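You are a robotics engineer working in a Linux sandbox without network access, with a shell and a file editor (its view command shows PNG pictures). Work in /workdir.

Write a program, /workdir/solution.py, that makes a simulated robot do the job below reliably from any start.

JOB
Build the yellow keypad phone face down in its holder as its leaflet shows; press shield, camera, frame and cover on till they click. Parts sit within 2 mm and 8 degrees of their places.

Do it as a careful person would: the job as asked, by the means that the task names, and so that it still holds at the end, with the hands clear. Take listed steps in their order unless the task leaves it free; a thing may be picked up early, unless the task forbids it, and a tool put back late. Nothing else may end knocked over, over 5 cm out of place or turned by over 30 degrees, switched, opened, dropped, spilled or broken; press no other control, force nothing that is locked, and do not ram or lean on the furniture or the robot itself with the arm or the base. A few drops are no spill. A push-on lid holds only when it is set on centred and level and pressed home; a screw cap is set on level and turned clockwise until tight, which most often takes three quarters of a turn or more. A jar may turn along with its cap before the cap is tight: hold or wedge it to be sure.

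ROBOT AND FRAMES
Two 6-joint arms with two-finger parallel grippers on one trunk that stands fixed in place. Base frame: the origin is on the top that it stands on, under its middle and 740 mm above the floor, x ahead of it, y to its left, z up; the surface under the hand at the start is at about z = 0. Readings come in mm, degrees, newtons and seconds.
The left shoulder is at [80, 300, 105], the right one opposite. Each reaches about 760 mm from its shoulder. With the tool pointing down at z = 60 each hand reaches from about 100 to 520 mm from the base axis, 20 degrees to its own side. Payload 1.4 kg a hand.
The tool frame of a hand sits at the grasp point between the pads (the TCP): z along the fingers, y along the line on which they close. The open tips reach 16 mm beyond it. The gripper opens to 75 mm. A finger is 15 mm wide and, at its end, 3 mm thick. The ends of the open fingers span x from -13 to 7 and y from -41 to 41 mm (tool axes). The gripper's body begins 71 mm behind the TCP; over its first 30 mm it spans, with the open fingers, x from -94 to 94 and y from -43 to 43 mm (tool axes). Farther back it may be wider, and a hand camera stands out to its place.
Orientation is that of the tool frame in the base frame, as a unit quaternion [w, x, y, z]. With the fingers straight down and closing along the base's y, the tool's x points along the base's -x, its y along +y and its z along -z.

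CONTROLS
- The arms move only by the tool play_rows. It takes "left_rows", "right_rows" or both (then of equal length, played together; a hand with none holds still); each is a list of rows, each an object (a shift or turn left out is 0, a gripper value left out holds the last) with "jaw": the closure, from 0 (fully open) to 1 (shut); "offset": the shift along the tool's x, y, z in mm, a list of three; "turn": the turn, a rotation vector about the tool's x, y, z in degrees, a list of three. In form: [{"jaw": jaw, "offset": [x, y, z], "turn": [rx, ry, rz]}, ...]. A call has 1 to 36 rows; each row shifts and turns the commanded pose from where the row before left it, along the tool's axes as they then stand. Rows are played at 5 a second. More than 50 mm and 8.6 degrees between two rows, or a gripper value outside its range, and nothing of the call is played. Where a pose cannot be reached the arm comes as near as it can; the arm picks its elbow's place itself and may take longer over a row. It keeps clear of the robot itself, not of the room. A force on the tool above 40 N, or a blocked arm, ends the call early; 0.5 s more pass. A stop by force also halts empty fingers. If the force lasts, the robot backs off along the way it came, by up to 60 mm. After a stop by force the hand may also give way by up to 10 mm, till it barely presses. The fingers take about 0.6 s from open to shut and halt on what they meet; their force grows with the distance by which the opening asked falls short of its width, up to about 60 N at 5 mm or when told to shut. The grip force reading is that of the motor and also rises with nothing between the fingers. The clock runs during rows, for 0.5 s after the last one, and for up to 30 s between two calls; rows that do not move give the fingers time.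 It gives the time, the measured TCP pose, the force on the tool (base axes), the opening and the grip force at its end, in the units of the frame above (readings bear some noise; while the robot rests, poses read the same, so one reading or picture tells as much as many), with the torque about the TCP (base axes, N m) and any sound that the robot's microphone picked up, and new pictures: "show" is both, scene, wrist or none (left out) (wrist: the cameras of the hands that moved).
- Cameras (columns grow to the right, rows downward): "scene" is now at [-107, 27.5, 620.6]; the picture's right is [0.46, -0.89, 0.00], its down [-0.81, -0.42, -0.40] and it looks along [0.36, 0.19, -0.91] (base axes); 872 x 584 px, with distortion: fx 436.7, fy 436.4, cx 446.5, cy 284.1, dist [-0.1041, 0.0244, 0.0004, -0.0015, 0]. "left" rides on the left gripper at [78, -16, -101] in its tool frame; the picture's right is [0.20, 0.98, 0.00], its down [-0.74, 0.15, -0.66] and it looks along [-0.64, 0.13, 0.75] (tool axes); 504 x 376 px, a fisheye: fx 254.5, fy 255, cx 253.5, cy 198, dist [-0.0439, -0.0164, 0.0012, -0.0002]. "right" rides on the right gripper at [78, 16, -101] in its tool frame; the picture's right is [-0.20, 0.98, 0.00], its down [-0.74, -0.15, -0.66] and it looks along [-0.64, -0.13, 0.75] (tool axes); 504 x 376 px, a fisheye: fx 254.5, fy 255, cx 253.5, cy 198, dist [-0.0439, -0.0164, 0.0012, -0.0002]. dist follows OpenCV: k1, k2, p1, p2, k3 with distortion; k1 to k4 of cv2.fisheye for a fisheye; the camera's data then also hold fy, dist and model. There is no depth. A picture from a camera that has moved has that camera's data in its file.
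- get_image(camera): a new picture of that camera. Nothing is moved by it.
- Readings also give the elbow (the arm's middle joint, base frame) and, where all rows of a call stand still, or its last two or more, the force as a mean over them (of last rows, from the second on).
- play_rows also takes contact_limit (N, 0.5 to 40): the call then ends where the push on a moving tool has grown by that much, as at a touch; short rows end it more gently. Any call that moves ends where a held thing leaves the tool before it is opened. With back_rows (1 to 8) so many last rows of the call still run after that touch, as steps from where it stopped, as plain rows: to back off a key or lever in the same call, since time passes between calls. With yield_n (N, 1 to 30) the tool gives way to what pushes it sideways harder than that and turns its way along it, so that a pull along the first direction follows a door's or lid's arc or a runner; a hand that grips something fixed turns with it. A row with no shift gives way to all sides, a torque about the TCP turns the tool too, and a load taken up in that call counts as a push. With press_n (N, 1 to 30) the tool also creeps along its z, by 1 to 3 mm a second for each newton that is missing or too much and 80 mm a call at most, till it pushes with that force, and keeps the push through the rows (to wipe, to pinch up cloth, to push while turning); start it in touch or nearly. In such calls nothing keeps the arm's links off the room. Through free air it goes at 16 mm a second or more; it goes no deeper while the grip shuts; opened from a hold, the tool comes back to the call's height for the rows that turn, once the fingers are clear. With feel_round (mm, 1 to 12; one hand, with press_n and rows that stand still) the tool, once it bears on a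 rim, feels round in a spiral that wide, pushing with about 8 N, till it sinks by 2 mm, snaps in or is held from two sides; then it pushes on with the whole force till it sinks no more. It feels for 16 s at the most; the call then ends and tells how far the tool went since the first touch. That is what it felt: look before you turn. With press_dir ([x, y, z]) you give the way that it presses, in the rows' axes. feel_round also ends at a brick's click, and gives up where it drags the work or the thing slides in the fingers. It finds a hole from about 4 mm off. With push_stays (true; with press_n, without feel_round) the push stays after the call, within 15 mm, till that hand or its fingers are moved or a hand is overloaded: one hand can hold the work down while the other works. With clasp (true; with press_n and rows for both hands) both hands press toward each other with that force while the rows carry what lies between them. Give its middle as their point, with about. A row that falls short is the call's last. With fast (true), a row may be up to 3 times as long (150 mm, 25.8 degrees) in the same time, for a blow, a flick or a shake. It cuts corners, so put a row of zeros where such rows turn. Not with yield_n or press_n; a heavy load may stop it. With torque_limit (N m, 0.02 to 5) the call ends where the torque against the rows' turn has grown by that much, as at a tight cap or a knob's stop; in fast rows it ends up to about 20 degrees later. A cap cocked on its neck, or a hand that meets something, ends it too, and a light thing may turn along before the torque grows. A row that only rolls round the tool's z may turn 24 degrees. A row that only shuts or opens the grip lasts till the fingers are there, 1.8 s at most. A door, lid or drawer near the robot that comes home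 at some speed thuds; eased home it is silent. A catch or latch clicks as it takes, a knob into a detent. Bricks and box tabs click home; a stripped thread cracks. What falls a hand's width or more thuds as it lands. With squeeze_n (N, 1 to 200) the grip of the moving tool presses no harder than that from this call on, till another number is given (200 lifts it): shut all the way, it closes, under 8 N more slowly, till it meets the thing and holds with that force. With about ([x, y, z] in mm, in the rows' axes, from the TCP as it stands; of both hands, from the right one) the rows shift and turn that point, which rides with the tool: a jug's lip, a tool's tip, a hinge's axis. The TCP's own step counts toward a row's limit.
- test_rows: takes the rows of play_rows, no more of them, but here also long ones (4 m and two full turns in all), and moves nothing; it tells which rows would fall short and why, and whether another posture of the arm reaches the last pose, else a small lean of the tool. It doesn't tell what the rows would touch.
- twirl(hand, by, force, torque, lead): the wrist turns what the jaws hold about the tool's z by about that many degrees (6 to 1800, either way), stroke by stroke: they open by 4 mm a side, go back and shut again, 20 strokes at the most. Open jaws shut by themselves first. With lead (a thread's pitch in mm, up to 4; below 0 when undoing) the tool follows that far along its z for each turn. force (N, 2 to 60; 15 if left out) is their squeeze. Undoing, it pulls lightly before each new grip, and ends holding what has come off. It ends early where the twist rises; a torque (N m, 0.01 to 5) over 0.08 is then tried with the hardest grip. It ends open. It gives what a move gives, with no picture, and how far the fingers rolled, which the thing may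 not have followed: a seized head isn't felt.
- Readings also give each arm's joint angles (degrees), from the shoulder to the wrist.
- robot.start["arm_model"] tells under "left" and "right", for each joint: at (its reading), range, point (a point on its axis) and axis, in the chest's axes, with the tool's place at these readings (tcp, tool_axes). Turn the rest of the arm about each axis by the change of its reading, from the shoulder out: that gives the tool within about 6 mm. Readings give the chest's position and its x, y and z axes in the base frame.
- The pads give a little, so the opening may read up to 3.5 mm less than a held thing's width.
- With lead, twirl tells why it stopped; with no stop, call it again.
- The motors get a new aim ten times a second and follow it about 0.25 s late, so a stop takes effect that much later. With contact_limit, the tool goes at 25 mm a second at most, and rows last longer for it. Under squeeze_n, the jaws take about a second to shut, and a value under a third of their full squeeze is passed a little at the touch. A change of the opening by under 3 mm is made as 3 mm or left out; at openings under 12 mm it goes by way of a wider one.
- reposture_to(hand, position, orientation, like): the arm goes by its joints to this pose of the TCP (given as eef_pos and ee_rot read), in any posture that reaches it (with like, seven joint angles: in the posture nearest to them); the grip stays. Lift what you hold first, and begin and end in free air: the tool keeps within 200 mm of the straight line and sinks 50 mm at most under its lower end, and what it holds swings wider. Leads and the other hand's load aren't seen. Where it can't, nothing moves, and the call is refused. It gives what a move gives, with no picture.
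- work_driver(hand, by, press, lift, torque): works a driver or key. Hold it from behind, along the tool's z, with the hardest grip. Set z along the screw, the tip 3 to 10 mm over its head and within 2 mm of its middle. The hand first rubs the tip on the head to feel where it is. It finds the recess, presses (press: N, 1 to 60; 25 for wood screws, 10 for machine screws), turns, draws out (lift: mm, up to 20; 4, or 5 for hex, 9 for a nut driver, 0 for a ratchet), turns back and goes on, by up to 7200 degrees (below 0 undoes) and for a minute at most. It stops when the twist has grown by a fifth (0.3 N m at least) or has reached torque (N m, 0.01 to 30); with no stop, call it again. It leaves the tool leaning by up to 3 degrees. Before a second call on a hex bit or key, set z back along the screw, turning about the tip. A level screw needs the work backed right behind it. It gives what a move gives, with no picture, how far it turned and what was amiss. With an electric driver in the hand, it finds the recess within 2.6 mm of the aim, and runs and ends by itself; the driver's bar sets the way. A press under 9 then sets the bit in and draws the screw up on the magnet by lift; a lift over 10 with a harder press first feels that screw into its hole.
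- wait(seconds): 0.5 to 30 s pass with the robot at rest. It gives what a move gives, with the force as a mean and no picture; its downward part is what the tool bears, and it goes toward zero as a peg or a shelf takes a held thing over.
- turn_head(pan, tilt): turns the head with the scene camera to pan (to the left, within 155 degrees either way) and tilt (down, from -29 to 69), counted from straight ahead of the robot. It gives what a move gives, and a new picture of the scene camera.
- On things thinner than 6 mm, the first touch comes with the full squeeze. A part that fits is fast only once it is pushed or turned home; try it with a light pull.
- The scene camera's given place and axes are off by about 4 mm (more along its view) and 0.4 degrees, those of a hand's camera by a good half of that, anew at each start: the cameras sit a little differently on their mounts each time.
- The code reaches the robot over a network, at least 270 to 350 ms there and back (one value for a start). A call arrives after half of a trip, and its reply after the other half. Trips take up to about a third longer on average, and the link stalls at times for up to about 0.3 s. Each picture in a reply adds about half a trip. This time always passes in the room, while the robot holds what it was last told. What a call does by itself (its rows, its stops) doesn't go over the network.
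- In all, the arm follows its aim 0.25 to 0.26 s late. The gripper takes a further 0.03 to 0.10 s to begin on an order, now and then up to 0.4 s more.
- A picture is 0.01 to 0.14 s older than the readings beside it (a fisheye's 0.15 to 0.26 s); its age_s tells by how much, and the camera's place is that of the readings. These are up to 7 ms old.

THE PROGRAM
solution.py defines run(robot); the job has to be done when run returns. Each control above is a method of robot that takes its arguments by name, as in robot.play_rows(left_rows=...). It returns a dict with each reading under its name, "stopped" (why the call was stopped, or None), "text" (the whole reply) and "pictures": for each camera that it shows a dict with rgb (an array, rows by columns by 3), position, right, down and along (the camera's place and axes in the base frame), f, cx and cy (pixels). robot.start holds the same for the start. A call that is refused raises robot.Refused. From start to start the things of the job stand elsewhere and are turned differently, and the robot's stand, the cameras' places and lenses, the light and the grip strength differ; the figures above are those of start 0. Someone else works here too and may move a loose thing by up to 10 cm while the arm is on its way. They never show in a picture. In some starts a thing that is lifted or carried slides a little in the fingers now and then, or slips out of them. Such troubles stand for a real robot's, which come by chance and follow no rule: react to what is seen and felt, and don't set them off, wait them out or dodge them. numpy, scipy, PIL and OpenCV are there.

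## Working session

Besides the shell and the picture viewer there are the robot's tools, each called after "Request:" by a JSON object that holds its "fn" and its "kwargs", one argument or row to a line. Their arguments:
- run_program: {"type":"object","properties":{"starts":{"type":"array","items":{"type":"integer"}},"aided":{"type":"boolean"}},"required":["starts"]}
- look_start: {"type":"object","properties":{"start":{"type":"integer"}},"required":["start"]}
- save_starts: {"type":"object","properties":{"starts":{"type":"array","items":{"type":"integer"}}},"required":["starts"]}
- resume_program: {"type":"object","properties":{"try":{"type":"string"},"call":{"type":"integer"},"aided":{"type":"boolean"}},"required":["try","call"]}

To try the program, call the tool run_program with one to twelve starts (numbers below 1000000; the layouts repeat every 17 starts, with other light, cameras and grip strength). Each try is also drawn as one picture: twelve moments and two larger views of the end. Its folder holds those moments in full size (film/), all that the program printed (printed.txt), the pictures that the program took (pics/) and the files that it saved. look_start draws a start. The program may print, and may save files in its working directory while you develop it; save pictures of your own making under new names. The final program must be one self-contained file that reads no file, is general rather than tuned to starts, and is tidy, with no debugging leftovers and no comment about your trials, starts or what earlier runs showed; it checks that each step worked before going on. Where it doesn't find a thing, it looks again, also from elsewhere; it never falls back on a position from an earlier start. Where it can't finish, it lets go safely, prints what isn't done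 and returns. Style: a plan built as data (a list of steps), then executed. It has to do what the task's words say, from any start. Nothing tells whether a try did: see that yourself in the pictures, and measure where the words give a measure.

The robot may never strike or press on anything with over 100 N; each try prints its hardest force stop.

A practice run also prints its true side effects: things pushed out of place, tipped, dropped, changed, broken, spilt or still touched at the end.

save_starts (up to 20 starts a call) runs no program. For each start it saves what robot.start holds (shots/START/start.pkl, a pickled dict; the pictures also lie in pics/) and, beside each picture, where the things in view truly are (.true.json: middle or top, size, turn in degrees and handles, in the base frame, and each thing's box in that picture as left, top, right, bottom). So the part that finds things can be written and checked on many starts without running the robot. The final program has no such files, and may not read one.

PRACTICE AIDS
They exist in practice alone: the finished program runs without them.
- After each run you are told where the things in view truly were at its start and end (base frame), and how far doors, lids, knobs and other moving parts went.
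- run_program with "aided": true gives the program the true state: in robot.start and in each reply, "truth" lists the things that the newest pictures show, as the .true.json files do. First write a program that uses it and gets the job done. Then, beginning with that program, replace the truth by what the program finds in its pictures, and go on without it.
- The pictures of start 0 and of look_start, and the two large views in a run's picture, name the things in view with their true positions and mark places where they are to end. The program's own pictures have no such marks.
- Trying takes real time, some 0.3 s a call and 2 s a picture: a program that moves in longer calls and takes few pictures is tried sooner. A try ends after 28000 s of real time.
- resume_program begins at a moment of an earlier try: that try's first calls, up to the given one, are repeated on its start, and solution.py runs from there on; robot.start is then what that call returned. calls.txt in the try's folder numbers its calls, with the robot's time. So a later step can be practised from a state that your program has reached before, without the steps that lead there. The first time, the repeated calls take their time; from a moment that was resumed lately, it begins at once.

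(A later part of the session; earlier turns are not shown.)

```bash
cd /workdir/dev; cat src/0_head.py src/a_geom.py src/b_shape.py src/c_vision.py
```

```text
"""Builds the yellow keypad phone face down in its holder, in the order of its leaflet.

Drawn models of the parts are aligned with the cameras' pictures. A Kalman filter holds the poses of all
things together with the errors of the arms' readings, so each look also calibrates the arm that took it.
Lengths are in mm, angles in degrees and forces in N.
"""
import itertools
from dataclasses import dataclass

import cv2
import numpy as np
from scipy.spatial.transform import Rotation
# ---------------------------------------------------------------- geometry


def turn(axis, degrees):
    """Rotation matrix about a named axis or a unit vector."""
    vector = np.eye(3)["xyz".index(axis)] if isinstance(axis, str) else np.asarray(axis, float)
    return cv2.Rodrigues(vector * np.radians(degrees))[0]


def rotvec(rotation):
    """Rotation vector in degrees."""
    return Rotation.from_matrix(rotation).as_rotvec(degrees=True)


def pose(position=(0, 0, 0), rotation=None):
    matrix = np.eye(4)
    matrix[:3, 3] = position
    if rotation is not None:
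        matrix[:3, :3] = rotation
    return matrix


def flat(x, y, z, yaw=0.0):
    """A level pose."""
    return pose((x, y, z), turn("z", yaw))


def raised(place, rise):
    return pose((0, 0, rise)) @ place


def inv(matrix):
    return pose(-matrix[:3, :3].T @ matrix[:3, 3], matrix[:3, :3].T)


def carry(matrix, points):
    return np.asarray(points, float) @ matrix[:3, :3].T + matrix[:3, 3]


def nudge(step):
    """The pose of a small step: shift in mm, then rotation vector in degrees."""
    return pose(step[:3], turn(step[3:], 1.0))


def step_of(matrix):
    return np.r_[matrix[:3, 3], rotvec(matrix[:3, :3])]


def yaw_of(matrix):
    return np.degrees(np.arctan2(matrix[1, 0] - matrix[0, 1], matrix[0, 0] + matrix[1, 1]))


def tilt_of(matrix):
    return np.degrees(np.arccos(np.clip(abs(matrix[2, 2]), 0, 1)))


def wrap(degrees, period=360.0):
    return (degrees + period / 2) % period - period / 2


def upright(axes):
    """The rotation nearest to three rounded axes."""
    left, _, right = np.linalg.svd(np.array(axes, float).T)
    return left @ right


def skew(v):
    return np.array([[0, -v[2], v[1]], [v[2], 0, -v[0]], [-v[1], v[0], 0]])


def adjoint(matrix):
    """Turns a small step of a pose's frame into the same step of its parent frame."""
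    rotation = matrix[:3, :3]
    lever = skew(matrix[:3, 3]) @ rotation * np.pi / 180
    return np.block([[rotation, lever], [np.zeros((3, 3)), rotation]])
# ---------------------------------------------------------------- shapes


def box(x, y, width, length, low, high, colour, radius=0.0):
    """An upright prism over a rectangle, with rounded corners if a radius is given."""
    outline = []
    for quarter, (sx, sy) in enumerate([(1, 1), (-1, 1), (-1, -1), (1, -1)]):
        for angle in np.radians(90 * quarter + np.linspace(0, 90, 5 if radius else 1)):
            outline.append((x + sx * (width / 2 - radius) + radius * np.cos(angle),
                            y + sy * (length / 2 - radius) + radius * np.sin(angle)))
    return [(np.array(outline), low, high, colour)]


def disc(x, y, diameter, low, high, colour):
    angles = np.linspace(0, 2 * np.pi, 14, endpoint=False)
    return [(np.c_[x + diameter / 2 * np.cos(angles), y + diameter / 2 * np.sin(angles)], low, high, colour)]


def ring(outer, inner):
    """The wall between two outlines that have the same number of corners."""
    (out, low, high, colour), (hole, *_) = outer[0], inner[0]
    return [(np.r_[out, out[:1], hole[:1], hole[::-1]], low, high, colour)]


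def guides(x, y, width, length, leg_x, leg_y, thick, low, high, colour):
    """Four corner brackets round a seat."""
    prisms = []
    for sx in (-1, 1):
        for sy in (-1, 1):
            prisms += box(x + sx * (width - leg_x) / 2, y + sy * (length + thick) / 2, leg_x, thick, low, high, colour)
            prisms += box(x + sx * (width + thick) / 2, y + sy * (length - leg_y) / 2, thick, leg_y, low, high, colour)
    return prisms


def moved(prisms, x, y, z, yaw=0.0):
    spin = turn("z", yaw)[:2, :2]
    return [(outline @ spin.T + (x, y), low + z, high + z, colour) for outline, low, high, colour in prisms]


class Shape:
    """Prisms broken into coloured faces, in the order in which a view from above paints them."""

    def __init__(self, prisms, level=None):
        self.level = np.median([high for _, _, high, _ in prisms]) if level is None else level
        floors = sorted({high for outline, _, high, _ in prisms if np.ptp(outline, axis=0).min() > 20})
        faces = []
        for order, (outline, low, high, colour) in enumerate(prisms):
            top, side = colour[:3], np.multiply(colour[:3], colour[3] if len(colour) > 3 else 0.8)
            faces.append(((high, 1, order), np.c_[outline, np.full(len(outline), high)], top, (0, 0, 1)))
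            cuts = [low] + [z for z in floors if low < z < high] + [high] if high > low else []
            for z0, z1 in zip(cuts, cuts[1:]):
                for (ax, ay), (bx, by) in zip(outline.tolist(), np.roll(outline, -1, axis=0).tolist()):
                    corners = [(ax, ay, z0), (bx, by, z0), (bx, by, z1), (ax, ay, z1)]
                    faces.append(((z1, 0, order), corners, side, (by - ay, ax - bx, 0)))
        faces.sort(key=lambda face: face[0])
        self.points = np.concatenate([face[1] for face in faces])
        self.ends = np.cumsum([0] + [len(face[1]) for face in faces])
        self.normals = np.array([face[3] for face in faces], float)
        self.low, self.high = self.points.min(0), self.points.max(0)
        squares = self.normals ** 2 / ((self.normals ** 2).sum(1, keepdims=True) + 1e-9)
        heights = np.add.reduceat(self.points[:, 2], self.ends[:-1]) / np.diff(self.ends)
        self.inks = (np.c_[[face[2] for face in faces], np.full(len(faces), 255)].tolist(),
                     np.c_[255 * squares[:, :2], 6 * heights].tolist())
# ---------------------------------------------------------------- pictures

OPPONENT = np.array([[0.22, 0.22, 0.22], [0.7, -0.7, 0.0], [0.35, 0.35, -0.7]], np.float32)
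FINE = 3        # a model is painted this much finer than it is compared
SOFT = 1.1      # the lens's blur in pixels
CREASE = 0.18    # how much light is lost for each mm that a spot lies under its surroundings
HALO = 4.0      # how far those surroundings reach
RIDGE = 3.0     # how firmly the sides keep their usual brightness
TRUST = 0.1     # neighbouring cells are far from independent witnesses


class Picture:
    """One picture with its lens; `hidden` marks the pixels that show nothing of the table."""

    def __init__(self, data, camera):
        self.camera = camera
        self.rgb = np.asarray(data["rgb"], np.float32)
        self.read = pose(data["position"], upright([data["right"], data["down"], data["along"]]))
        self.focal = np.array([data["f"], data.get("fy", data["f"])])
        self.centre = np.array([data["cx"], data["cy"]])
        self.dist = np.array(data["dist"], float)
        self.fisheye = data["model"] == "fisheye"
        self.hidden = np.zeros(self.rgb.shape[:2], np.uint8)
        if self.fisheye:
            rows, columns = np.indices(self.hidden.shape)
            self.hidden[np.hypot(columns - self.centre[0], rows - self.centre[1]) > 0.93 * self.focal[0]] = 1

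    def project(self, points):
        """Pixels of points given in the camera's frame."""
        k = self.dist
        if self.fisheye:
            radius = np.hypot(points[..., 0], points[..., 1]) + 1e-9
            angle = np.minimum(np.arctan2(radius, points[..., 2]), 1.4)
            a2 = angle * angle
            bent = angle * (1 + a2 * (k[0] + a2 * (k[1] + a2 * (k[2] + a2 * k[3]))))
            return points[..., :2] * (bent / radius)[..., None] * self.focal + self.centre
        depth = np.maximum(points[..., 2], 1.0)
        x, y = np.clip(points[..., 0] / depth, -1.6, 1.6), np.clip(points[..., 1] / depth, -1.6, 1.6)
        r2 = x * x + y * y
        bent = 1 + r2 * (k[0] + r2 * (k[1] + r2 * k[4]))
        return np.stack([x * bent + 2 * k[2] * x * y + k[3] * (r2 + 2 * x * x),
                         y * bent + k[2] * (r2 + 2 * y * y) + 2 * k[3] * x * y], -1) * self.focal + self.centre

    def outline(self, points):
        """The pixels covered by the convex hull of points given in the camera's frame."""
        hull = cv2.convexHull((points[:, :2] / np.maximum(points[:, 2:], 1.0)).astype(np.float32))[:, 0]
        edge = np.concatenate([np.linspace(a, b, 8, endpoint=False) for a, b in zip(hull, np.roll(hull, -1, 0))])
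        pixels = self.project(np.c_[edge, np.ones(len(edge))])
        return cv2.fillPoly(np.zeros_like(self.hidden), [np.round(pixels * 16).astype(np.int32)], 1, shift=4)


@dataclass
class Painting:
    """A model on a sheet; all values are weighted by the share of the cell that it covers."""
    colours: np.ndarray
    cover: np.ndarray
    sides: np.ndarray       # upright faces that look along x and along y
    heights: np.ndarray


class Sheet:
    """A rectangle of a level plane in some thing's frame, on which picture and model are compared."""

    def __init__(self, low, high, level, cell):
        self.cell, self.level = cell, level
        self.size = (np.ceil((np.subtract(high[:2], low[:2])) / cell / 4) * 4).astype(int)
        self.origin = (np.add(high[:2], low[:2]) - (self.size - 1) * cell) / 2

    def points(self, stride, rim=0):
        """The middles of blocks of cells."""
        x, y = ((np.arange(-rim, n // stride + rim) * stride + (stride - 1) / 2) * self.cell + o
                for n, o in zip(self.size, self.origin))
        return np.stack(np.broadcast_arrays(x[None, :], y[:, None], self.level), -1)

    def sample(self, picture, thing, hidden=None):
        """The picture laid on the sheet and where it is valid; `thing` is in the camera's frame."""
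        pixels = picture.project(carry(thing, self.points(4, rim=1))).astype(np.float32)
        pixels = np.ascontiguousarray(cv2.resize(pixels, None, fx=4, fy=4)[4:-4, 4:-4])
        hidden = picture.hidden if hidden is None else picture.hidden | hidden
        image = cv2.remap(picture.rgb, pixels, None, cv2.INTER_LINEAR, borderMode=cv2.BORDER_REPLICATE)
        valid = cv2.remap(1 - hidden, pixels, None, cv2.INTER_NEAREST)
        return image, valid.astype(np.float32)

    def paint(self, shape, eye, place=None):
        """The shape as seen from the eye."""
        place = np.eye(4) if place is None else place
        points = carry(place, shape.points)
        spots = eye[:2] + (points[:, :2] - eye[:2]) * ((eye[2] - self.level) / np.maximum(eye[2] - points[:, 2:], 5))
        spots = np.round((((spots - self.origin) / self.cell + 0.5) * FINE - 0.5) * 16).astype(np.int32)
        facing = np.einsum("ij,ij->i", shape.normals, carry(inv(place), eye) - shape.points[shape.ends[:-1]]) > 0
        facing &= (np.maximum.reduceat(spots, shape.ends[:-1]) > 0).all(1)
        facing &= (np.minimum.reduceat(spots, shape.ends[:-1]) < self.size * FINE * 16).all(1)
        layers = []
        for inks in shape.inks:
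            canvas = np.zeros((self.size[1] * FINE, self.size[0] * FINE, len(inks[0])), np.uint8)
            for face in np.flatnonzero(facing):
                cv2.fillPoly(canvas, [spots[shape.ends[face]:shape.ends[face + 1]]], inks[face], shift=4)
            layers.append(cv2.resize(canvas, tuple(self.size), interpolation=cv2.INTER_AREA).astype(np.float32))
        cover = layers[0][..., 3] / 255
        return Painting(layers[0][..., :3], cover, layers[1][..., :2] / 255, layers[1][..., 2] / 6 + float(place[2, 3]) * cover)

    def compare(self, picture, thing, hidden, front, back):
        """The edges of the picture, those of the paintings in its light, and the cells where they count."""
        image, valid = self.sample(picture, thing, hidden)
        distance = np.linalg.norm(carry(thing, (*(self.origin + self.size * self.cell / 2), self.level)))
        model, bare = dress(front, back, image, valid, self.cell, max(0.5, SOFT * distance / picture.focal[0] / self.cell))
        return contrast(image, valid), contrast(model, valid), grow(front.cover > 0.01, 3) * ~grow(valid < 0.5, 1), valid, bare


def blur(image, sigma):
    return cv2.GaussianBlur(image, (0, 0), sigma, borderType=cv2.BORDER_REPLICATE)


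def spread(image, weight, sigma):
    """Local weighted mean of an image."""
    return blur(image * weight[..., None], sigma) / (blur(weight, sigma) + 1e-4)[..., None]


def contrast(image, valid, floor=2.5):
    """Edges of brightness and colour, each scaled to the contrast around it."""
    colours = image @ OPPONENT.T
    band = spread(colours, valid, 0.8) - spread(colours, valid, 3.0)
    energy = blur((band * band).sum(-1) * valid, 3.5) / (blur(valid, 3.5) + 1e-4)
    return band * (valid / np.sqrt(energy + floor * floor))[..., None]


def agreement(one, other):
    """Local correlation of two contrast images."""
    return blur((one * other).sum(-1), 3.0) / np.sqrt(
        blur((one * one).sum(-1), 3.0) * blur((other * other).sum(-1), 3.0) + 1e-2)


def grow(mask, cells):
    kernel = cv2.getStructuringElement(cv2.MORPH_ELLIPSE, (2 * cells + 1, 2 * cells + 1))
    return cv2.dilate(mask.astype(np.uint8), kernel).astype(bool)


def lit(colours, inside, image):
    """Colours in the light that the picture shows round each cell."""
    shown, painted = (cv2.blur(layer * inside[..., None], (31, 31)) for layer in (image, colours))
    gain = (shown + 0.05 * shown.mean((0, 1)) + 1e-3) / (painted + 0.05 * painted.mean((0, 1)) + 1e-3)
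    mean = gain.mean(-1, keepdims=True)
    return colours * np.clip(gain, mean / 1.15, mean * 1.15)


def dress(front, back, image, valid, cell, soft):
    """The painted thing in the picture's light before what is behind it, and what is behind it alone."""
    through = 1 - front.cover
    outside = ~grow(front.cover + (back.cover if back else 0) > 0.01, 3) * valid
    mean = (image * outside[..., None]).sum((0, 1)) / (outside.sum() + 1e-3)
    bare = spread(image - mean, outside, 4.0) + mean
    heights = front.heights + (back.heights * through if back else 0)
    shade = np.exp(-CREASE * np.clip(blur(heights, HALO / cell) - heights, 0, 1.5))[..., None]
    if back:
        clear = (back.cover > 0.99) * ~grow(front.cover > 0.01, 1) * valid
        bare = lit(back.colours * shade, clear, image) + bare * (1 - back.cover[..., None])
    colours = lit(front.colours * shade, (front.cover > 0.99) * valid, image)
    model = blur(np.minimum(colours + bare * through[..., None], 255), soft)
    shares = np.dstack([front.cover - front.sides.sum(-1), front.sides]) / (front.cover[..., None] + 1e-3)
    brightness = colours.mean(-1, keepdims=True)
    basis = (blur(brightness * shares, soft) * valid[..., None]).reshape(-1, 3)
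    ridge = RIDGE * float(brightness.max() + 1) ** 2 * np.eye(3)
    gains = np.linalg.solve(basis.T @ basis + ridge, basis.T @ (image - model).mean(-1).ravel())
    colours *= 1 + (shares @ gains.astype(np.float32))[..., None]
    return blur(np.minimum(colours + bare * through[..., None], 255), soft), blur(np.minimum(bare, 255), soft)


@dataclass
class Fit:
    place: np.ndarray        # the thing's pose in the camera's frame
    information: np.ndarray  # what the picture told about that pose
    match: float             # 1 where picture and model agree fully
    seen: float              # the share of the thing's edges that is in view
    surprise: float = 0.0    # how far it lies from the guess, in standard deviations
    taken: bool = False      # whether the map has accepted it


def fit(picture, shape, guess, doubt, cell, start=None, hidden=None, window=None, backdrop=None, rounds=9):
    """Aligns a shape with the picture.

    `guess` is its pose in the camera's frame and `doubt` the covariance of that guess in its own frame.
    `backdrop` is the shape and pose of what it lies on.
    """
    low, high = (shape.low, shape.high) if window is None else window
    margin = 10 * cell + 0.8 * max(shape.high[2] - shape.level, min(shape.level - shape.low[2], 8))
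    sheet = Sheet(np.subtract(low, margin), np.add(high, margin), shape.level, cell)
    blocks = sheet.points(4).reshape(-1, 3)
    thing, firm = guess if start is None else start, np.linalg.inv(doubt)
    for index in range(rounds):
        eye = inv(thing)[:3, 3]
        if index % 3 == 0:
            front = sheet.paint(shape, eye)
        back = backdrop and sheet.paint(backdrop[0], eye, inv(thing) @ backdrop[1])
        seen, drawn, use, valid, bare = sheet.compare(picture, thing, hidden, front, back)
        weight = use * (0.03 + np.clip(agreement(seen, drawn), 0, 1) ** 2)
        gy, gx = np.gradient(drawn, axis=(0, 1))
        error = drawn - seen
        sums = np.stack([(a * b).sum(-1) * weight for a, b in
                         ((gx, gx), (gx, gy), (gy, gy), (gx, error), (gy, error))], -1).astype(np.float32)
        sums = sums.reshape(sheet.size[1] // 4, 4, sheet.size[0] // 4, 4, 5).sum((1, 3)).reshape(-1, 5)
        keep = sums[:, 0] + sums[:, 2] > 1e-4
        sums, spots = sums[keep], blocks[keep]
        motion = np.zeros((len(spots), 3, 6))
        motion[:, :, :3] = np.eye(3)
        motion[:, :, 3:] = np.cross(np.eye(3)[None], spots[:, None]).transpose(0, 2, 1) * np.pi / 180
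        slant = (spots - eye)[:, :2] / (spots - eye)[:, 2:]
        flow = (motion[:, :2] - slant[..., None] * motion[:, 2:]) / cell
        information = np.einsum("nia,nij,njb->ab", flow, sums[:, [[0, 1], [1, 2]]], flow, optimize=True) * TRUST
        pull = np.einsum("nia,ni->a", flow, sums[:, 3:]) * TRUST
        step = np.linalg.solve(information + firm, 1.3 * pull - firm @ step_of(inv(guess) @ thing))
        thing = thing @ nudge(step)
        if index >= 3 and np.abs(flow @ step).max(initial=0) < 0.06:
            break
    if backdrop:
        bare = contrast(bare, valid)
        seen, drawn = seen - bare, drawn - bare
    power = (drawn * drawn).sum(-1) * use
    match = (agreement(seen, drawn) * power).sum() / (power.sum() + 1e-3)
    edges = np.abs(np.gradient(front.colours, axis=(0, 1))).sum((0, 3)).clip(0, 60)
    return Fit(thing, information, float(match), float((valid * edges).sum() / (edges.sum() + 1e-3)))


def search(picture, shape, guess, reach, yaws, cell, hidden=None, count=1):
    """Slides and turns a shape in its own plane round a guess; the best (score, pose) pairs, best first."""
    radius = np.hypot(*np.maximum(-shape.low, shape.high)[:2]) + 6 * cell
    field = Sheet(np.full(2, -reach - radius), np.full(2, reach + radius), shape.level, cell)
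    image, valid = field.sample(picture, guess, hidden)
    if not valid.any():
        return []
    seen = contrast(image, valid)
    energy = (seen * seen).sum(-1) + 0.35
    eye = inv(guess)[:3, 3]
    soft = max(0.4, 0.8 * np.linalg.norm(eye) / picture.focal[0] / cell)
    ground = np.median(image[valid > 0], 0)
    found = []
    for yaw in yaws:
        extent = np.minimum(np.abs(carry(flat(0, 0, 0, yaw), shape.points)).max(0) + 5 * cell, radius)
        patch = Sheet(-extent, extent, shape.level, cell)
        front = patch.paint(shape, eye, flat(0, 0, 0, yaw))
        near = grow(front.cover > 0.01, 2).astype(np.float32)
        model = blur((front.colours + ground * (1 - front.cover[..., None])).astype(np.float32), soft)
        drawn = contrast(model, np.ones_like(near)) * near[..., None]
        power = (drawn * drawn).sum(-1)
        level = np.maximum(cv2.matchTemplate(energy, power / power.sum(), cv2.TM_CCORR), 0.35)
        scores = cv2.matchTemplate(seen, drawn / power.sum(), cv2.TM_CCORR) / np.sqrt(level)
        rows, columns = np.indices(scores.shape)
        x, y = columns * cell + field.origin[0] - patch.origin[0], rows * cell + field.origin[1] - patch.origin[1]
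        scores[np.maximum(np.abs(x), np.abs(y)) > reach] = -1
        for _ in range(count):
            best = np.unravel_index(scores.argmax(), scores.shape)
            found.append((float(scores[best]), guess @ flat(x[best], y[best], 0, yaw)))
            scores[np.hypot(x - x[best], y - y[best]) < radius / 2] = -1
    distinct = []
    for score, thing in sorted(found, key=lambda pair: -pair[0]):
        if all(np.linalg.norm(thing[:3, 3] - other[:3, 3]) > radius / 2 for _, other in distinct):
            distinct.append((score, thing))
    return distinct[:count]
```

```bash
cd /workdir/dev; cat src/d_chain.py src/e_things.py src/f_map.py
```

```text
# ---------------------------------------------------------------- kinematics

# The hand's frame lies between the finger ends: z up the fingers, y along their closing, x away from the camera.
HAND = pose((0, 0, 17.8), np.diag([-1.0, 1.0, -1.0]))


def hand_pose(tips, yaw, pitch=0.0):
    """The hand with its finger ends at a point, turned by yaw and pointing away from the camera by pitch."""
    return pose(tips, turn("z", yaw) @ turn("y", -pitch))


class Chain:
    """Forward and inverse kinematics of one arm."""

    def __init__(self, start, side):
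        model = start["arm_model"][side]
        chest = pose(start["chest position"], upright(start["chest axes"]))
        self.joints = [index for index, axis in enumerate(model["axis"]) if any(axis)]
        self.rest = np.array(model["at"])[self.joints]
        self.limits = np.array(model["range"])[self.joints]
        self.points = carry(chest, np.array(model["point"])[self.joints])
        axes = np.array(model["axis"])[self.joints] @ chest[:3, :3].T
        self.axes = axes / np.linalg.norm(axes, axis=1, keepdims=True)
        self.home = chest @ pose(model["tcp"], upright(model["tool_axes"])) @ HAND

    def forward(self, angles):
        """The hand's pose, and each joint's axis and a point on it."""
        link, axes, points = np.eye(4), [], []
        for axis, point, angle in zip(self.axes, self.points, angles - self.rest):
            axes.append(link[:3, :3] @ axis)
            points.append(carry(link, point))
            spin = turn(axis, angle)
            link = link @ pose(point - spin @ point, spin)
        return link @ self.home, np.array(axes), np.array(points)

    def hand(self, angles):
        return self.forward(angles)[0]

    def jacobian(self, angles, frame=np.eye(4)):
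        """The small step, in its own axes, that a frame fixed to the hand takes for a degree of each joint."""
        hand, axes, points = self.forward(angles)
        place = hand @ frame
        shifts = np.cross(axes, place[:3, 3] - points) * np.pi / 180
        return np.vstack([(shifts @ place[:3, :3]).T, (axes @ place[:3, :3]).T])

    def solve(self, goal, angles=None):
        """Joint angles for a pose of the hand whatever their limits, or None."""
        if angles is None:
            bearing = np.degrees(np.arctan2(*(goal[:2, 3] - self.points[0, :2])[::-1]))
            swing = (bearing - yaw_of(self.home)) * self.axes[0, 2]
            roll = wrap(yaw_of(goal) - bearing) * self.axes[-1, 2]
            angles = self.rest + (swing, 0, 20, -20, 0, roll)
        weights = np.array([1, 1, 1, 3, 3, 3])
        for _ in range(25):
            error = step_of(inv(self.hand(angles)) @ goal) * weights
            if np.abs(error).max() < 0.02:
                return angles
            slope = self.jacobian(angles) * weights[:, None]
            change = np.linalg.solve(slope.T @ slope + 0.02 * np.eye(6), slope.T @ error)
            angles = angles + change * min(1, 25 / np.abs(change).max())
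        return None

    def room(self, angles):
        """Degrees left to the nearest end of a joint."""
        return -99.0 if angles is None else np.minimum(angles - self.limits[:, 0], self.limits[:, 1] - angles).min()
# ---------------------------------------------------------------- the things of the job
# Each thing's frame has its origin under its middle, x across the phone and y toward the phone's top.
# A colour is red, green and blue of the top and, if given, how bright the sides are beside it.


def shell_look():
    base, yellow, floor, ridge = (172, 135, 35, 0.85), (202, 160, 42, 0.73), 1.9, 3.7
    inner = box(0, 0, 53.4, 131.5, 0, floor, base, 6.6)
    look = ring(inner, box(0, -31.9, 40.9, 42.8, 0, floor, base, 1 / 100))
    look += ring(box(0, 0, 56.0, 134, 0.3, 4.6, yellow, 7.7), inner) + box(0, -64.5, 17.1, 0.6, floor, 5.4, yellow)
    look += box(0, 21.8, 35.8, 44.6, floor, floor, (24, 23, 19)) + box(0, 56.0, 9.4, 1.7, floor, floor, (113, 77, 9))
    for side in (-1, 1):
        for y in (57.2, -60.4):
            look += disc(18.1 * side, y, 4.4, floor, 5.7, yellow)
            if side * y > 0:
                look += disc(18.1 * side, y, 2.5, 6, 9.2, (157, 137, 82))
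        for y in (36.0, -42.0):
            look += box(25.6 * side, y, 1.0, 9.9, floor, 6.2, yellow)
    for y, width, length, leg in ((55.9, 16, 8, 2.5), (21.1, 42, 52, 6.1), (-31.9, 45, 47, 6.0)):
        look += guides(0, y, width + 1.6, length + 1.4, leg, leg, 0.5, floor, ridge, yellow)
    return look


def board_look():
    gold, black, top, leg = (215, 190, 85), (17, 28, 19), 1.5, 2.5
    look = box(0, 0, 48.0, 125, 0.2, top, (55, 108, 66, 0.8)) + box(7.0, 33.1, 11.8, 9.7, top, 2.5, (44, 50, 40))
    for x, y, width, length in ((-16.1, 53.3, 8, 8), (0, 53.3, 9, 9), (-16.1, 33.2, 7, 15), (2.0, -52.0, 22, 15), (7.0, 33.1, 26, 18)):
        look += guides(x, y, width + 0.8, length + 0.9, leg, leg, 1.2, top, 2.9, black) + box(x, y, 4.2, 4.3, top, top, gold)
    look += guides(0, -9.9, 26.3, 15.7, 4.3, 3.9, 1.5, top, 2.7, (169, 198, 156))
    for x in (-7.0, 0):
        for row in (-1, 0, 1):
            look += box(x, -9.9 + 3.0 * row, 2.0, 1.4, top, top, gold)
    for x, y in ((18.1, 57.1), (-18.1, -60.4)):
        look += disc(x, y, 4.3, top, top, gold) + disc(x, y, 3.1, top, top, (121, 126, 87))
    return look


def frame_look():
    grey, deck, rim, top = (74, 76, 74, 0.8), (61, 63, 59, 0.55), 4.9, 9.0
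    look = ring(box(0, 0, 56.0, 134, 0.3, rim, grey, 8.0), box(0, -8.8, 50.0, 60.4, 0, rim, grey, 1 / 100))
    look += box(0, 17.2, 50, 8.2, 4, 4.8, deck) + box(0, -35.4, 50, 7.4, 4, 4.9, deck)
    for edge, way in ((21.4, 1), (-38.4, -1)):
        (outline, *rest), = box(0, 0, 51.6, 129.9, rim, top, grey, 5.7)
        cut = outline[:, 1] * way < 0
        outline[cut] = np.c_[np.sign(outline[cut, 0]) * outline[:, 0].max(), np.full(cut.sum(), edge)]
        look.append((outline, *rest))
    look += guides(0, -9.2, 39.0, 57.9, 7.8, 8.8, 1.2, 5, 8.1, deck)
    for column in (-1, 0, 1):
        look += box(9.7 + 3.7 * column, 21.0, 1.6, 1.1, 5.4, 8.6, (224, 198, 84))
    for column in range(-2, 3):
        look += box(2.0 + 4.0 * column, -51.7, 0.5, 10.5, top, top, (31, 33, 31))
    return look + disc(-16.2, 53.9, 6.1, top, top, (220, 220, 175)) + disc(0, 53.9, 7.9, top, top, (69, 69, 65))


def cover_look():
    top = 7.1
    look = box(0, 0, 56.0, 134, 0.3, top, (203, 160, 41, 0.78), 7.9)
    for column in range(-2, 3):
        look += box(2.0 + 4.0 * column, -51.7, 0.4, 9.9, top, top, (24, 18, 8))
    return look + disc(-16.1, 53.7, 6.0, top, top, (210, 208, 175)) + disc(0, 53.7, 7.9, top, top, (22, 22, 19))


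def keypad_look():
    rubber, dark, top = (211, 208, 198, 0.5), (30, 30, 26), 5.4
    look = box(0, 0, 45.0, 47.0, 0.6, top, rubber) + disc(0, 15.8, 11.8, top, top, dark) + disc(0, 15.8, 6.3, top, top, rubber)
    for column, row in itertools.product((-1, 0, 1), range(4)):
        look += disc(12.6 * column, 5.7 - 7.5 * row, 4.0, top, top, dark)
    return look


def display_look():
    top = 3.6
    return (box(0, 0, 42.0, 52.0, 1.8, top, (159, 157, 152, 0.6))
            + box(0, -17.5, 21.9, 17.3, top, top, (195, 105, 35)) + box(0, -11.2, 15.9, 3.3, top, top, (150, 108, 36)))


def shield_look():
    top = 4.0
    look = box(0, 0, 26.0, 18.0, 3.3, top, (162, 162, 158, 1.2))
    for column, row in itertools.product(range(-2, 3), range(-1, 2)):
        look += disc(4.0 * column, 4.0 * row, 1.0, top, top, (19, 16, 8))
    return look


def battery_look():
    print_, top = (172, 207, 166), 5.2
    look = box(0, 0, 38.0, 56.0, 0.5, top, (60, 128, 76, 0.55)) + box(0, 25.8, 38, 4.8, top, top, (26, 26, 21))
    for column in (-1, 0, 1):
        look += box(9.6 + 3.6 * column, 26.9, 2.5, 3.4, top, top, (205, 180, 78))
    return look + box(0, 2.1, 16.5, 2.5, top, top, print_) + box(0, -1.9, 29.4, 2.6, top, top, print_)


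def sim_look():
    outline, top = np.array([(25, 15), (-25, 15), (-25, -15), (19.4, -15), (25, -9.4)]) / 2, 0.7
    return [(outline, 0, top, (200, 196, 180, 0.83))] + box(-7.7, 0, 7.2, 12.7, top, top, (92, 51, 103))


def earpiece_look():
    top = 3.8
    return box(0, 0, 16.0, 8.0, 0.6, top, (70, 94, 148, 0.7)) + box(0, 0, 9.1, 5.4, top, top + 0.3, (195, 195, 184))


def camera_look():
    top = 3.8
    return box(0, 0, 9.0, 9.0, 0.3, top, (44, 41, 36, 0.9)) + disc(0, 0, 4.8, top, top + 0.3, (44, 50, 76))


def motor_look():
    top = 4.3
    return box(0, 0, 7.0, 15.0, 0.6, top, (150, 60, 46, 0.75)) + box(0, 0, 4.0, 8.6, top, top + 0.7, (185, 181, 167))


def lamp_look():
    top = 3.5
    return box(0, 0, 8.0, 8.0, 0.3, top, (179, 175, 155, 0.8)) + disc(0, 0, 5.1, top, top + 0.3, (189, 166, 60, 1))


def speaker_look():
    top, ring_top = 4.0, 4.9
    return (box(0, 0, 22.0, 15.0, 0.6, top, (50, 46, 40, 0.8)) + disc(0, 0, 12.4, top, ring_top, (176, 145, 68))
            + disc(0, 0, 7.1, ring_top, ring_top, (77, 72, 58)))


def holder_look():
    steel, bright = (184, 186, 186, 0.26), (193, 193, 193, 0.46)
    outline = 0, 0, 68.1, 146.2
    look = box(*outline, 0, 22, (47, 61, 76, 1)) + box(*outline, 22, 22, steel) + box(0, 71.2, 17.5, 4.4, 22, 22, (130, 48, 42))
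    look += guides(0, 0, 58.2, 135.7, 20.8, 20.4, 3.1, 22, 25.9, bright)
    for side in (-1, 1):
        look += box(0, 85.4 * side, 23.3, 21.2, 0, 2.6, steel) + disc(0, 86.1 * side, 8.0, 2, 4.7, bright)
    return look


def housing_rack_look():
    look = box(0, 0, 340, 160.0, 0.3, 6, (172, 153, 120, 0.62))
    for side in (-1, 1):
        look += box(0, 44.1 * side, 330.4, 6.1, 6, 13, (195, 175, 138, 0.6))
    return look


def small_rack_look():
    look = box(0, 0, 136.0, 270, 0.3, 6, (172, 153, 120, 0.59))
    for part in PARTS.values():
        if part.rack == "small rack":
            look += box(*part.slot, part.size[0] * 4 / 5, part.size[1] * 4 / 5, 6, RACK_TOP, (154, 138, 109, 0.6))
    return look


@dataclass
class Part:
    size: tuple      # width, length and height of what the fingers take hold of
    look: list       # prisms
    rack: str        # the rack that has a slot for it
    slot: tuple      # where on that rack
    host: str        # what it goes into
    seat: tuple      # where in the host
    depth: float     # how far the guides of the seat stand up round it
    grips: tuple     # best first: (axis along which the fingers close, their offset along the other axis)
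    tips: tuple      # least and greatest height of the finger ends over its underside when it is held
    same: int = 360  # the least turn after which it is the same again
    play: float = 0.5           # how far it can shift in its seat
    squeeze: float = 20.0
    room: float = 75.0          # the most that the fingers may open round it in its seat


RACK_TOP = 13.0
PARTS = {
    "shell": Part((56, 134, 4.8), shell_look(), "housing rack", (129, 0),
                  "holder", (0, 0, 22), 2.5, (("x", 0),), (0.5, 2.8), play=1.0),
    "earpiece": Part((16, 8, 3.7), earpiece_look(), "small rack", (42.2, -112.3), "shell", (0, 56, 1.6), 1.7, (("x", 0),), (0.8, 2.2), 180, room=23),
    "display": Part((42, 52, 3.6), display_look(), "small rack", (-35.4, -7.9),
                    "shell", (0, 21.2, 1.6), 1.7, (("x", 0),), (0.0, 1.9), room=45.5),
    "keypad": Part((45, 47, 5.3), keypad_look(), "small rack", (-35.4, -90.6),
                   "shell", (0, -32, 0.1), 1.7, (("y", 0),), (1.8, 3.6), room=56),
    "board": Part((48, 125, 1.3), board_look(), "housing rack", (43, 0),
                  "shell", (0, 0, 5.8), 2.5, (("x", 0),), (-1.5, -0.2)),
    "camera": Part((9, 9, 3.6), camera_look(), "small rack", (42.2, -36.9), "board", (0, 53.2, 1.1), 1.6, (("x", 0),), (0.8, 2.1), 90, room=15),
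    "shield": Part((26, 18, 3.6), shield_look(), "small rack", (42.2, -76.2),
                   "board", (7, 33.2, 1.1), 1.6, (("y", 0), ("x", 0)), (0.0, 1.8), 180),
    "motor": Part((7, 15, 4.2), motor_look(), "small rack", (42.2, 38.6), "board", (-16, 33.2, 1.1), 1.6, (("x", 0), ("y", 0)), (0.8, 2.4), 180),
    "lamp": Part((8, 8, 3.5), lamp_look(), "small rack", (42.2, 0.3), "board", (-16, 53.2, 1.1), 1.6, (("x", 0),), (0.6, 1.9), 90, room=15),
    "sim": Part((25, 15, 0.8), sim_look(), "small rack", (42.2, 117),
                "board", (0, -10, 1.1), 1.5, (("y", 0), ("x", 0)), (-2.0, -0.6), squeeze=12),
    "speaker": Part((22, 15, 4), speaker_look(), "small rack", (42.2, 79), "board", (2, -52, 1.1), 1.6, (("y", 0), ("x", 0)), (0.3, 2.2), 180),
    "frame": Part((56, 134, 5), frame_look(), "housing rack", (-43, 0),
                  "shell", (0, 0, 4.2), 2.0, (("x", 0),), (0.5, 2.8)),
    "battery": Part((38, 56, 4.9), battery_look(), "small rack", (-35.4, 79),
                    "frame", (0, -9, 4.9), 3.3, (("x", 0),), (0.3, 2.8)),
    "cover": Part((56, 134, 7), cover_look(), "housing rack", (-129, 0),
                  "frame", (0, 0, 4.9), 3.0, (("x", 0),), (1.0, 4.0)),
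}
LOOKS = {name: part.look for name, part in PARTS.items()}
LOOKS.update({"holder": holder_look(), "housing rack": housing_rack_look(), "small rack": small_rack_look()})

# A finger's cross-sections: height over its end, near and far edge, inner and outer face.
FINGER_SECTIONS = np.array([(1.8, -6.4, 4.6, 0, 2.6), (4.8, -6.3, 7.5, 0, 3.35), (9.8, -6.2, 12.2, 0.1, 4.3),
                            (17.8, -6.2, 19.6, 0.3, 5.6), (29.8, -6.4, 30, 0.9, 7.8), (43.8, -6.4, 41.5, 1.7, 13.7),
                            (57.8, -6, 52, 2.7, 21), (73.8, -6, 52, 2.7, 27)])
PALM = np.array([(x, y, z) for x in (10, 45) for y in (-52, 52) for z in (70, 125)], float)


def finger_section(height, width, side):
    """The corners of one finger's cross-section, in the hand's frame."""
    near, far, inner, outer = (np.interp(height, FINGER_SECTIONS[:, 0], column) for column in FINGER_SECTIONS.T[1:])
    corners = np.array([(near, inner), (far, inner), (far, outer), (near, outer)]) + (0, width / 2)
    return (corners * (1, side))[::side]


def fingers_look(width):
    return [(finger_section(height + 0.5, width, side), height, height + 1, (42, 42, 43, 1))
            for side in (-1, 1) for height in FINGER_SECTIONS[0, 0] + np.arange(50)]
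# ---------------------------------------------------------------- the map


def doubt_of(*sigmas):
    return np.diag(np.array(sigmas, float) ** 2)


class Map:
    """Where everything is: a tree of frames and the errors of the arms' readings, under one Kalman filter.

    A frame's error is a small step in its own axes. The frame None is the robot's base.
    """

    def __init__(self):
        self.state, self.cov = np.zeros(0), np.zeros((0, 0))
        self.slots, self.parents, self.places, self.arms = {}, {}, {}, {}

    def reserve(self, name, doubt):
        """Gives a name its slot in the state, with errors that depend on nothing else."""
        if name not in self.slots:
            self.slots[name] = slice(len(self.state), len(self.state) + len(doubt))
            self.state, self.cov = np.pad(self.state, (0, len(doubt))), np.pad(self.cov, (0, len(doubt)))
        slot = self.slots[name]
        self.cov[slot], self.cov[:, slot] = 0, 0
        self.cov[slot, slot] = doubt
        return slot

    def put(self, name, parent, place, doubt):
        self.reserve(name, doubt)
        self.parents[name], self.places[name] = parent, place

    def forget(self, name):
        del self.parents[name], self.places[name]

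    def children(self, name):
        return [child for child, parent in self.parents.items() if parent == name]

    def locate(self, name):
        """A frame's pose, and how its error depends on the state."""
        slope = np.zeros((6, len(self.state)))
        if name is None:
            return np.eye(4), slope
        if name in self.arms:
            place, slope[:, self.slots[name]] = self.arms[name].true_pose()
            return place, slope
        outer, slope = self.locate(self.parents[name])
        slope = adjoint(inv(self.places[name])) @ slope
        slope[:, self.slots[name]] += np.eye(6)
        return outer @ self.places[name], slope

    def between(self, outer, name):
        (origin, outer_slope), (place, slope) = self.locate(outer), self.locate(name)
        place = inv(origin) @ place
        return place, slope - adjoint(inv(place)) @ outer_slope

    def pose(self, name, outer=None):
        return self.between(outer, name)[0]

    def hand_to(self, name, parent):
        """From now on the frame rides with another parent."""
        place, slope = self.between(parent, name)
        change = np.eye(len(self.state))
        change[self.slots[name]] = slope
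        self.cov = change @ self.cov @ change.T
        self.parents[name], self.places[name] = parent, place

    def loosen(self, name, doubt):
        self.cov[self.slots[name], self.slots[name]] += doubt

    def fade(self, indices, share, doubt):
        """Some errors are partly drawn anew."""
        self.state[indices] *= share
        self.cov[indices] *= share
        self.cov[:, indices] *= share
        self.cov[indices, indices] += (1 - share * share) * doubt

    def learn(self, slope, doubt, step, information):
        """Takes in a finding: something with this slope and doubt was corrected by `step` on that information."""
        gain = self.cov @ slope.T @ np.linalg.inv(doubt)
        self.cov = self.cov - gain @ (doubt - np.linalg.inv(np.linalg.inv(doubt) + information)) @ gain.T
        self.cov = (self.cov + self.cov.T) / 2
        self.state += gain @ step
        for name in self.places:
            self.places[name] = self.places[name] @ nudge(self.state[self.slots[name]])
            self.state[self.slots[name]] = 0

    def measure(self, outer, name, place, sigmas):
        """Takes in that a frame has this pose in another, within so much on each axis."""
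        guess, slope = self.between(outer, name)
        doubt = slope @ self.cov @ slope.T + 1e-6 * np.eye(6)
        information = np.linalg.inv(doubt_of(*sigmas))
        step = np.linalg.solve(np.linalg.inv(doubt) + information, information @ step_of(inv(guess) @ place))
        self.learn(slope, doubt, step, information)
```

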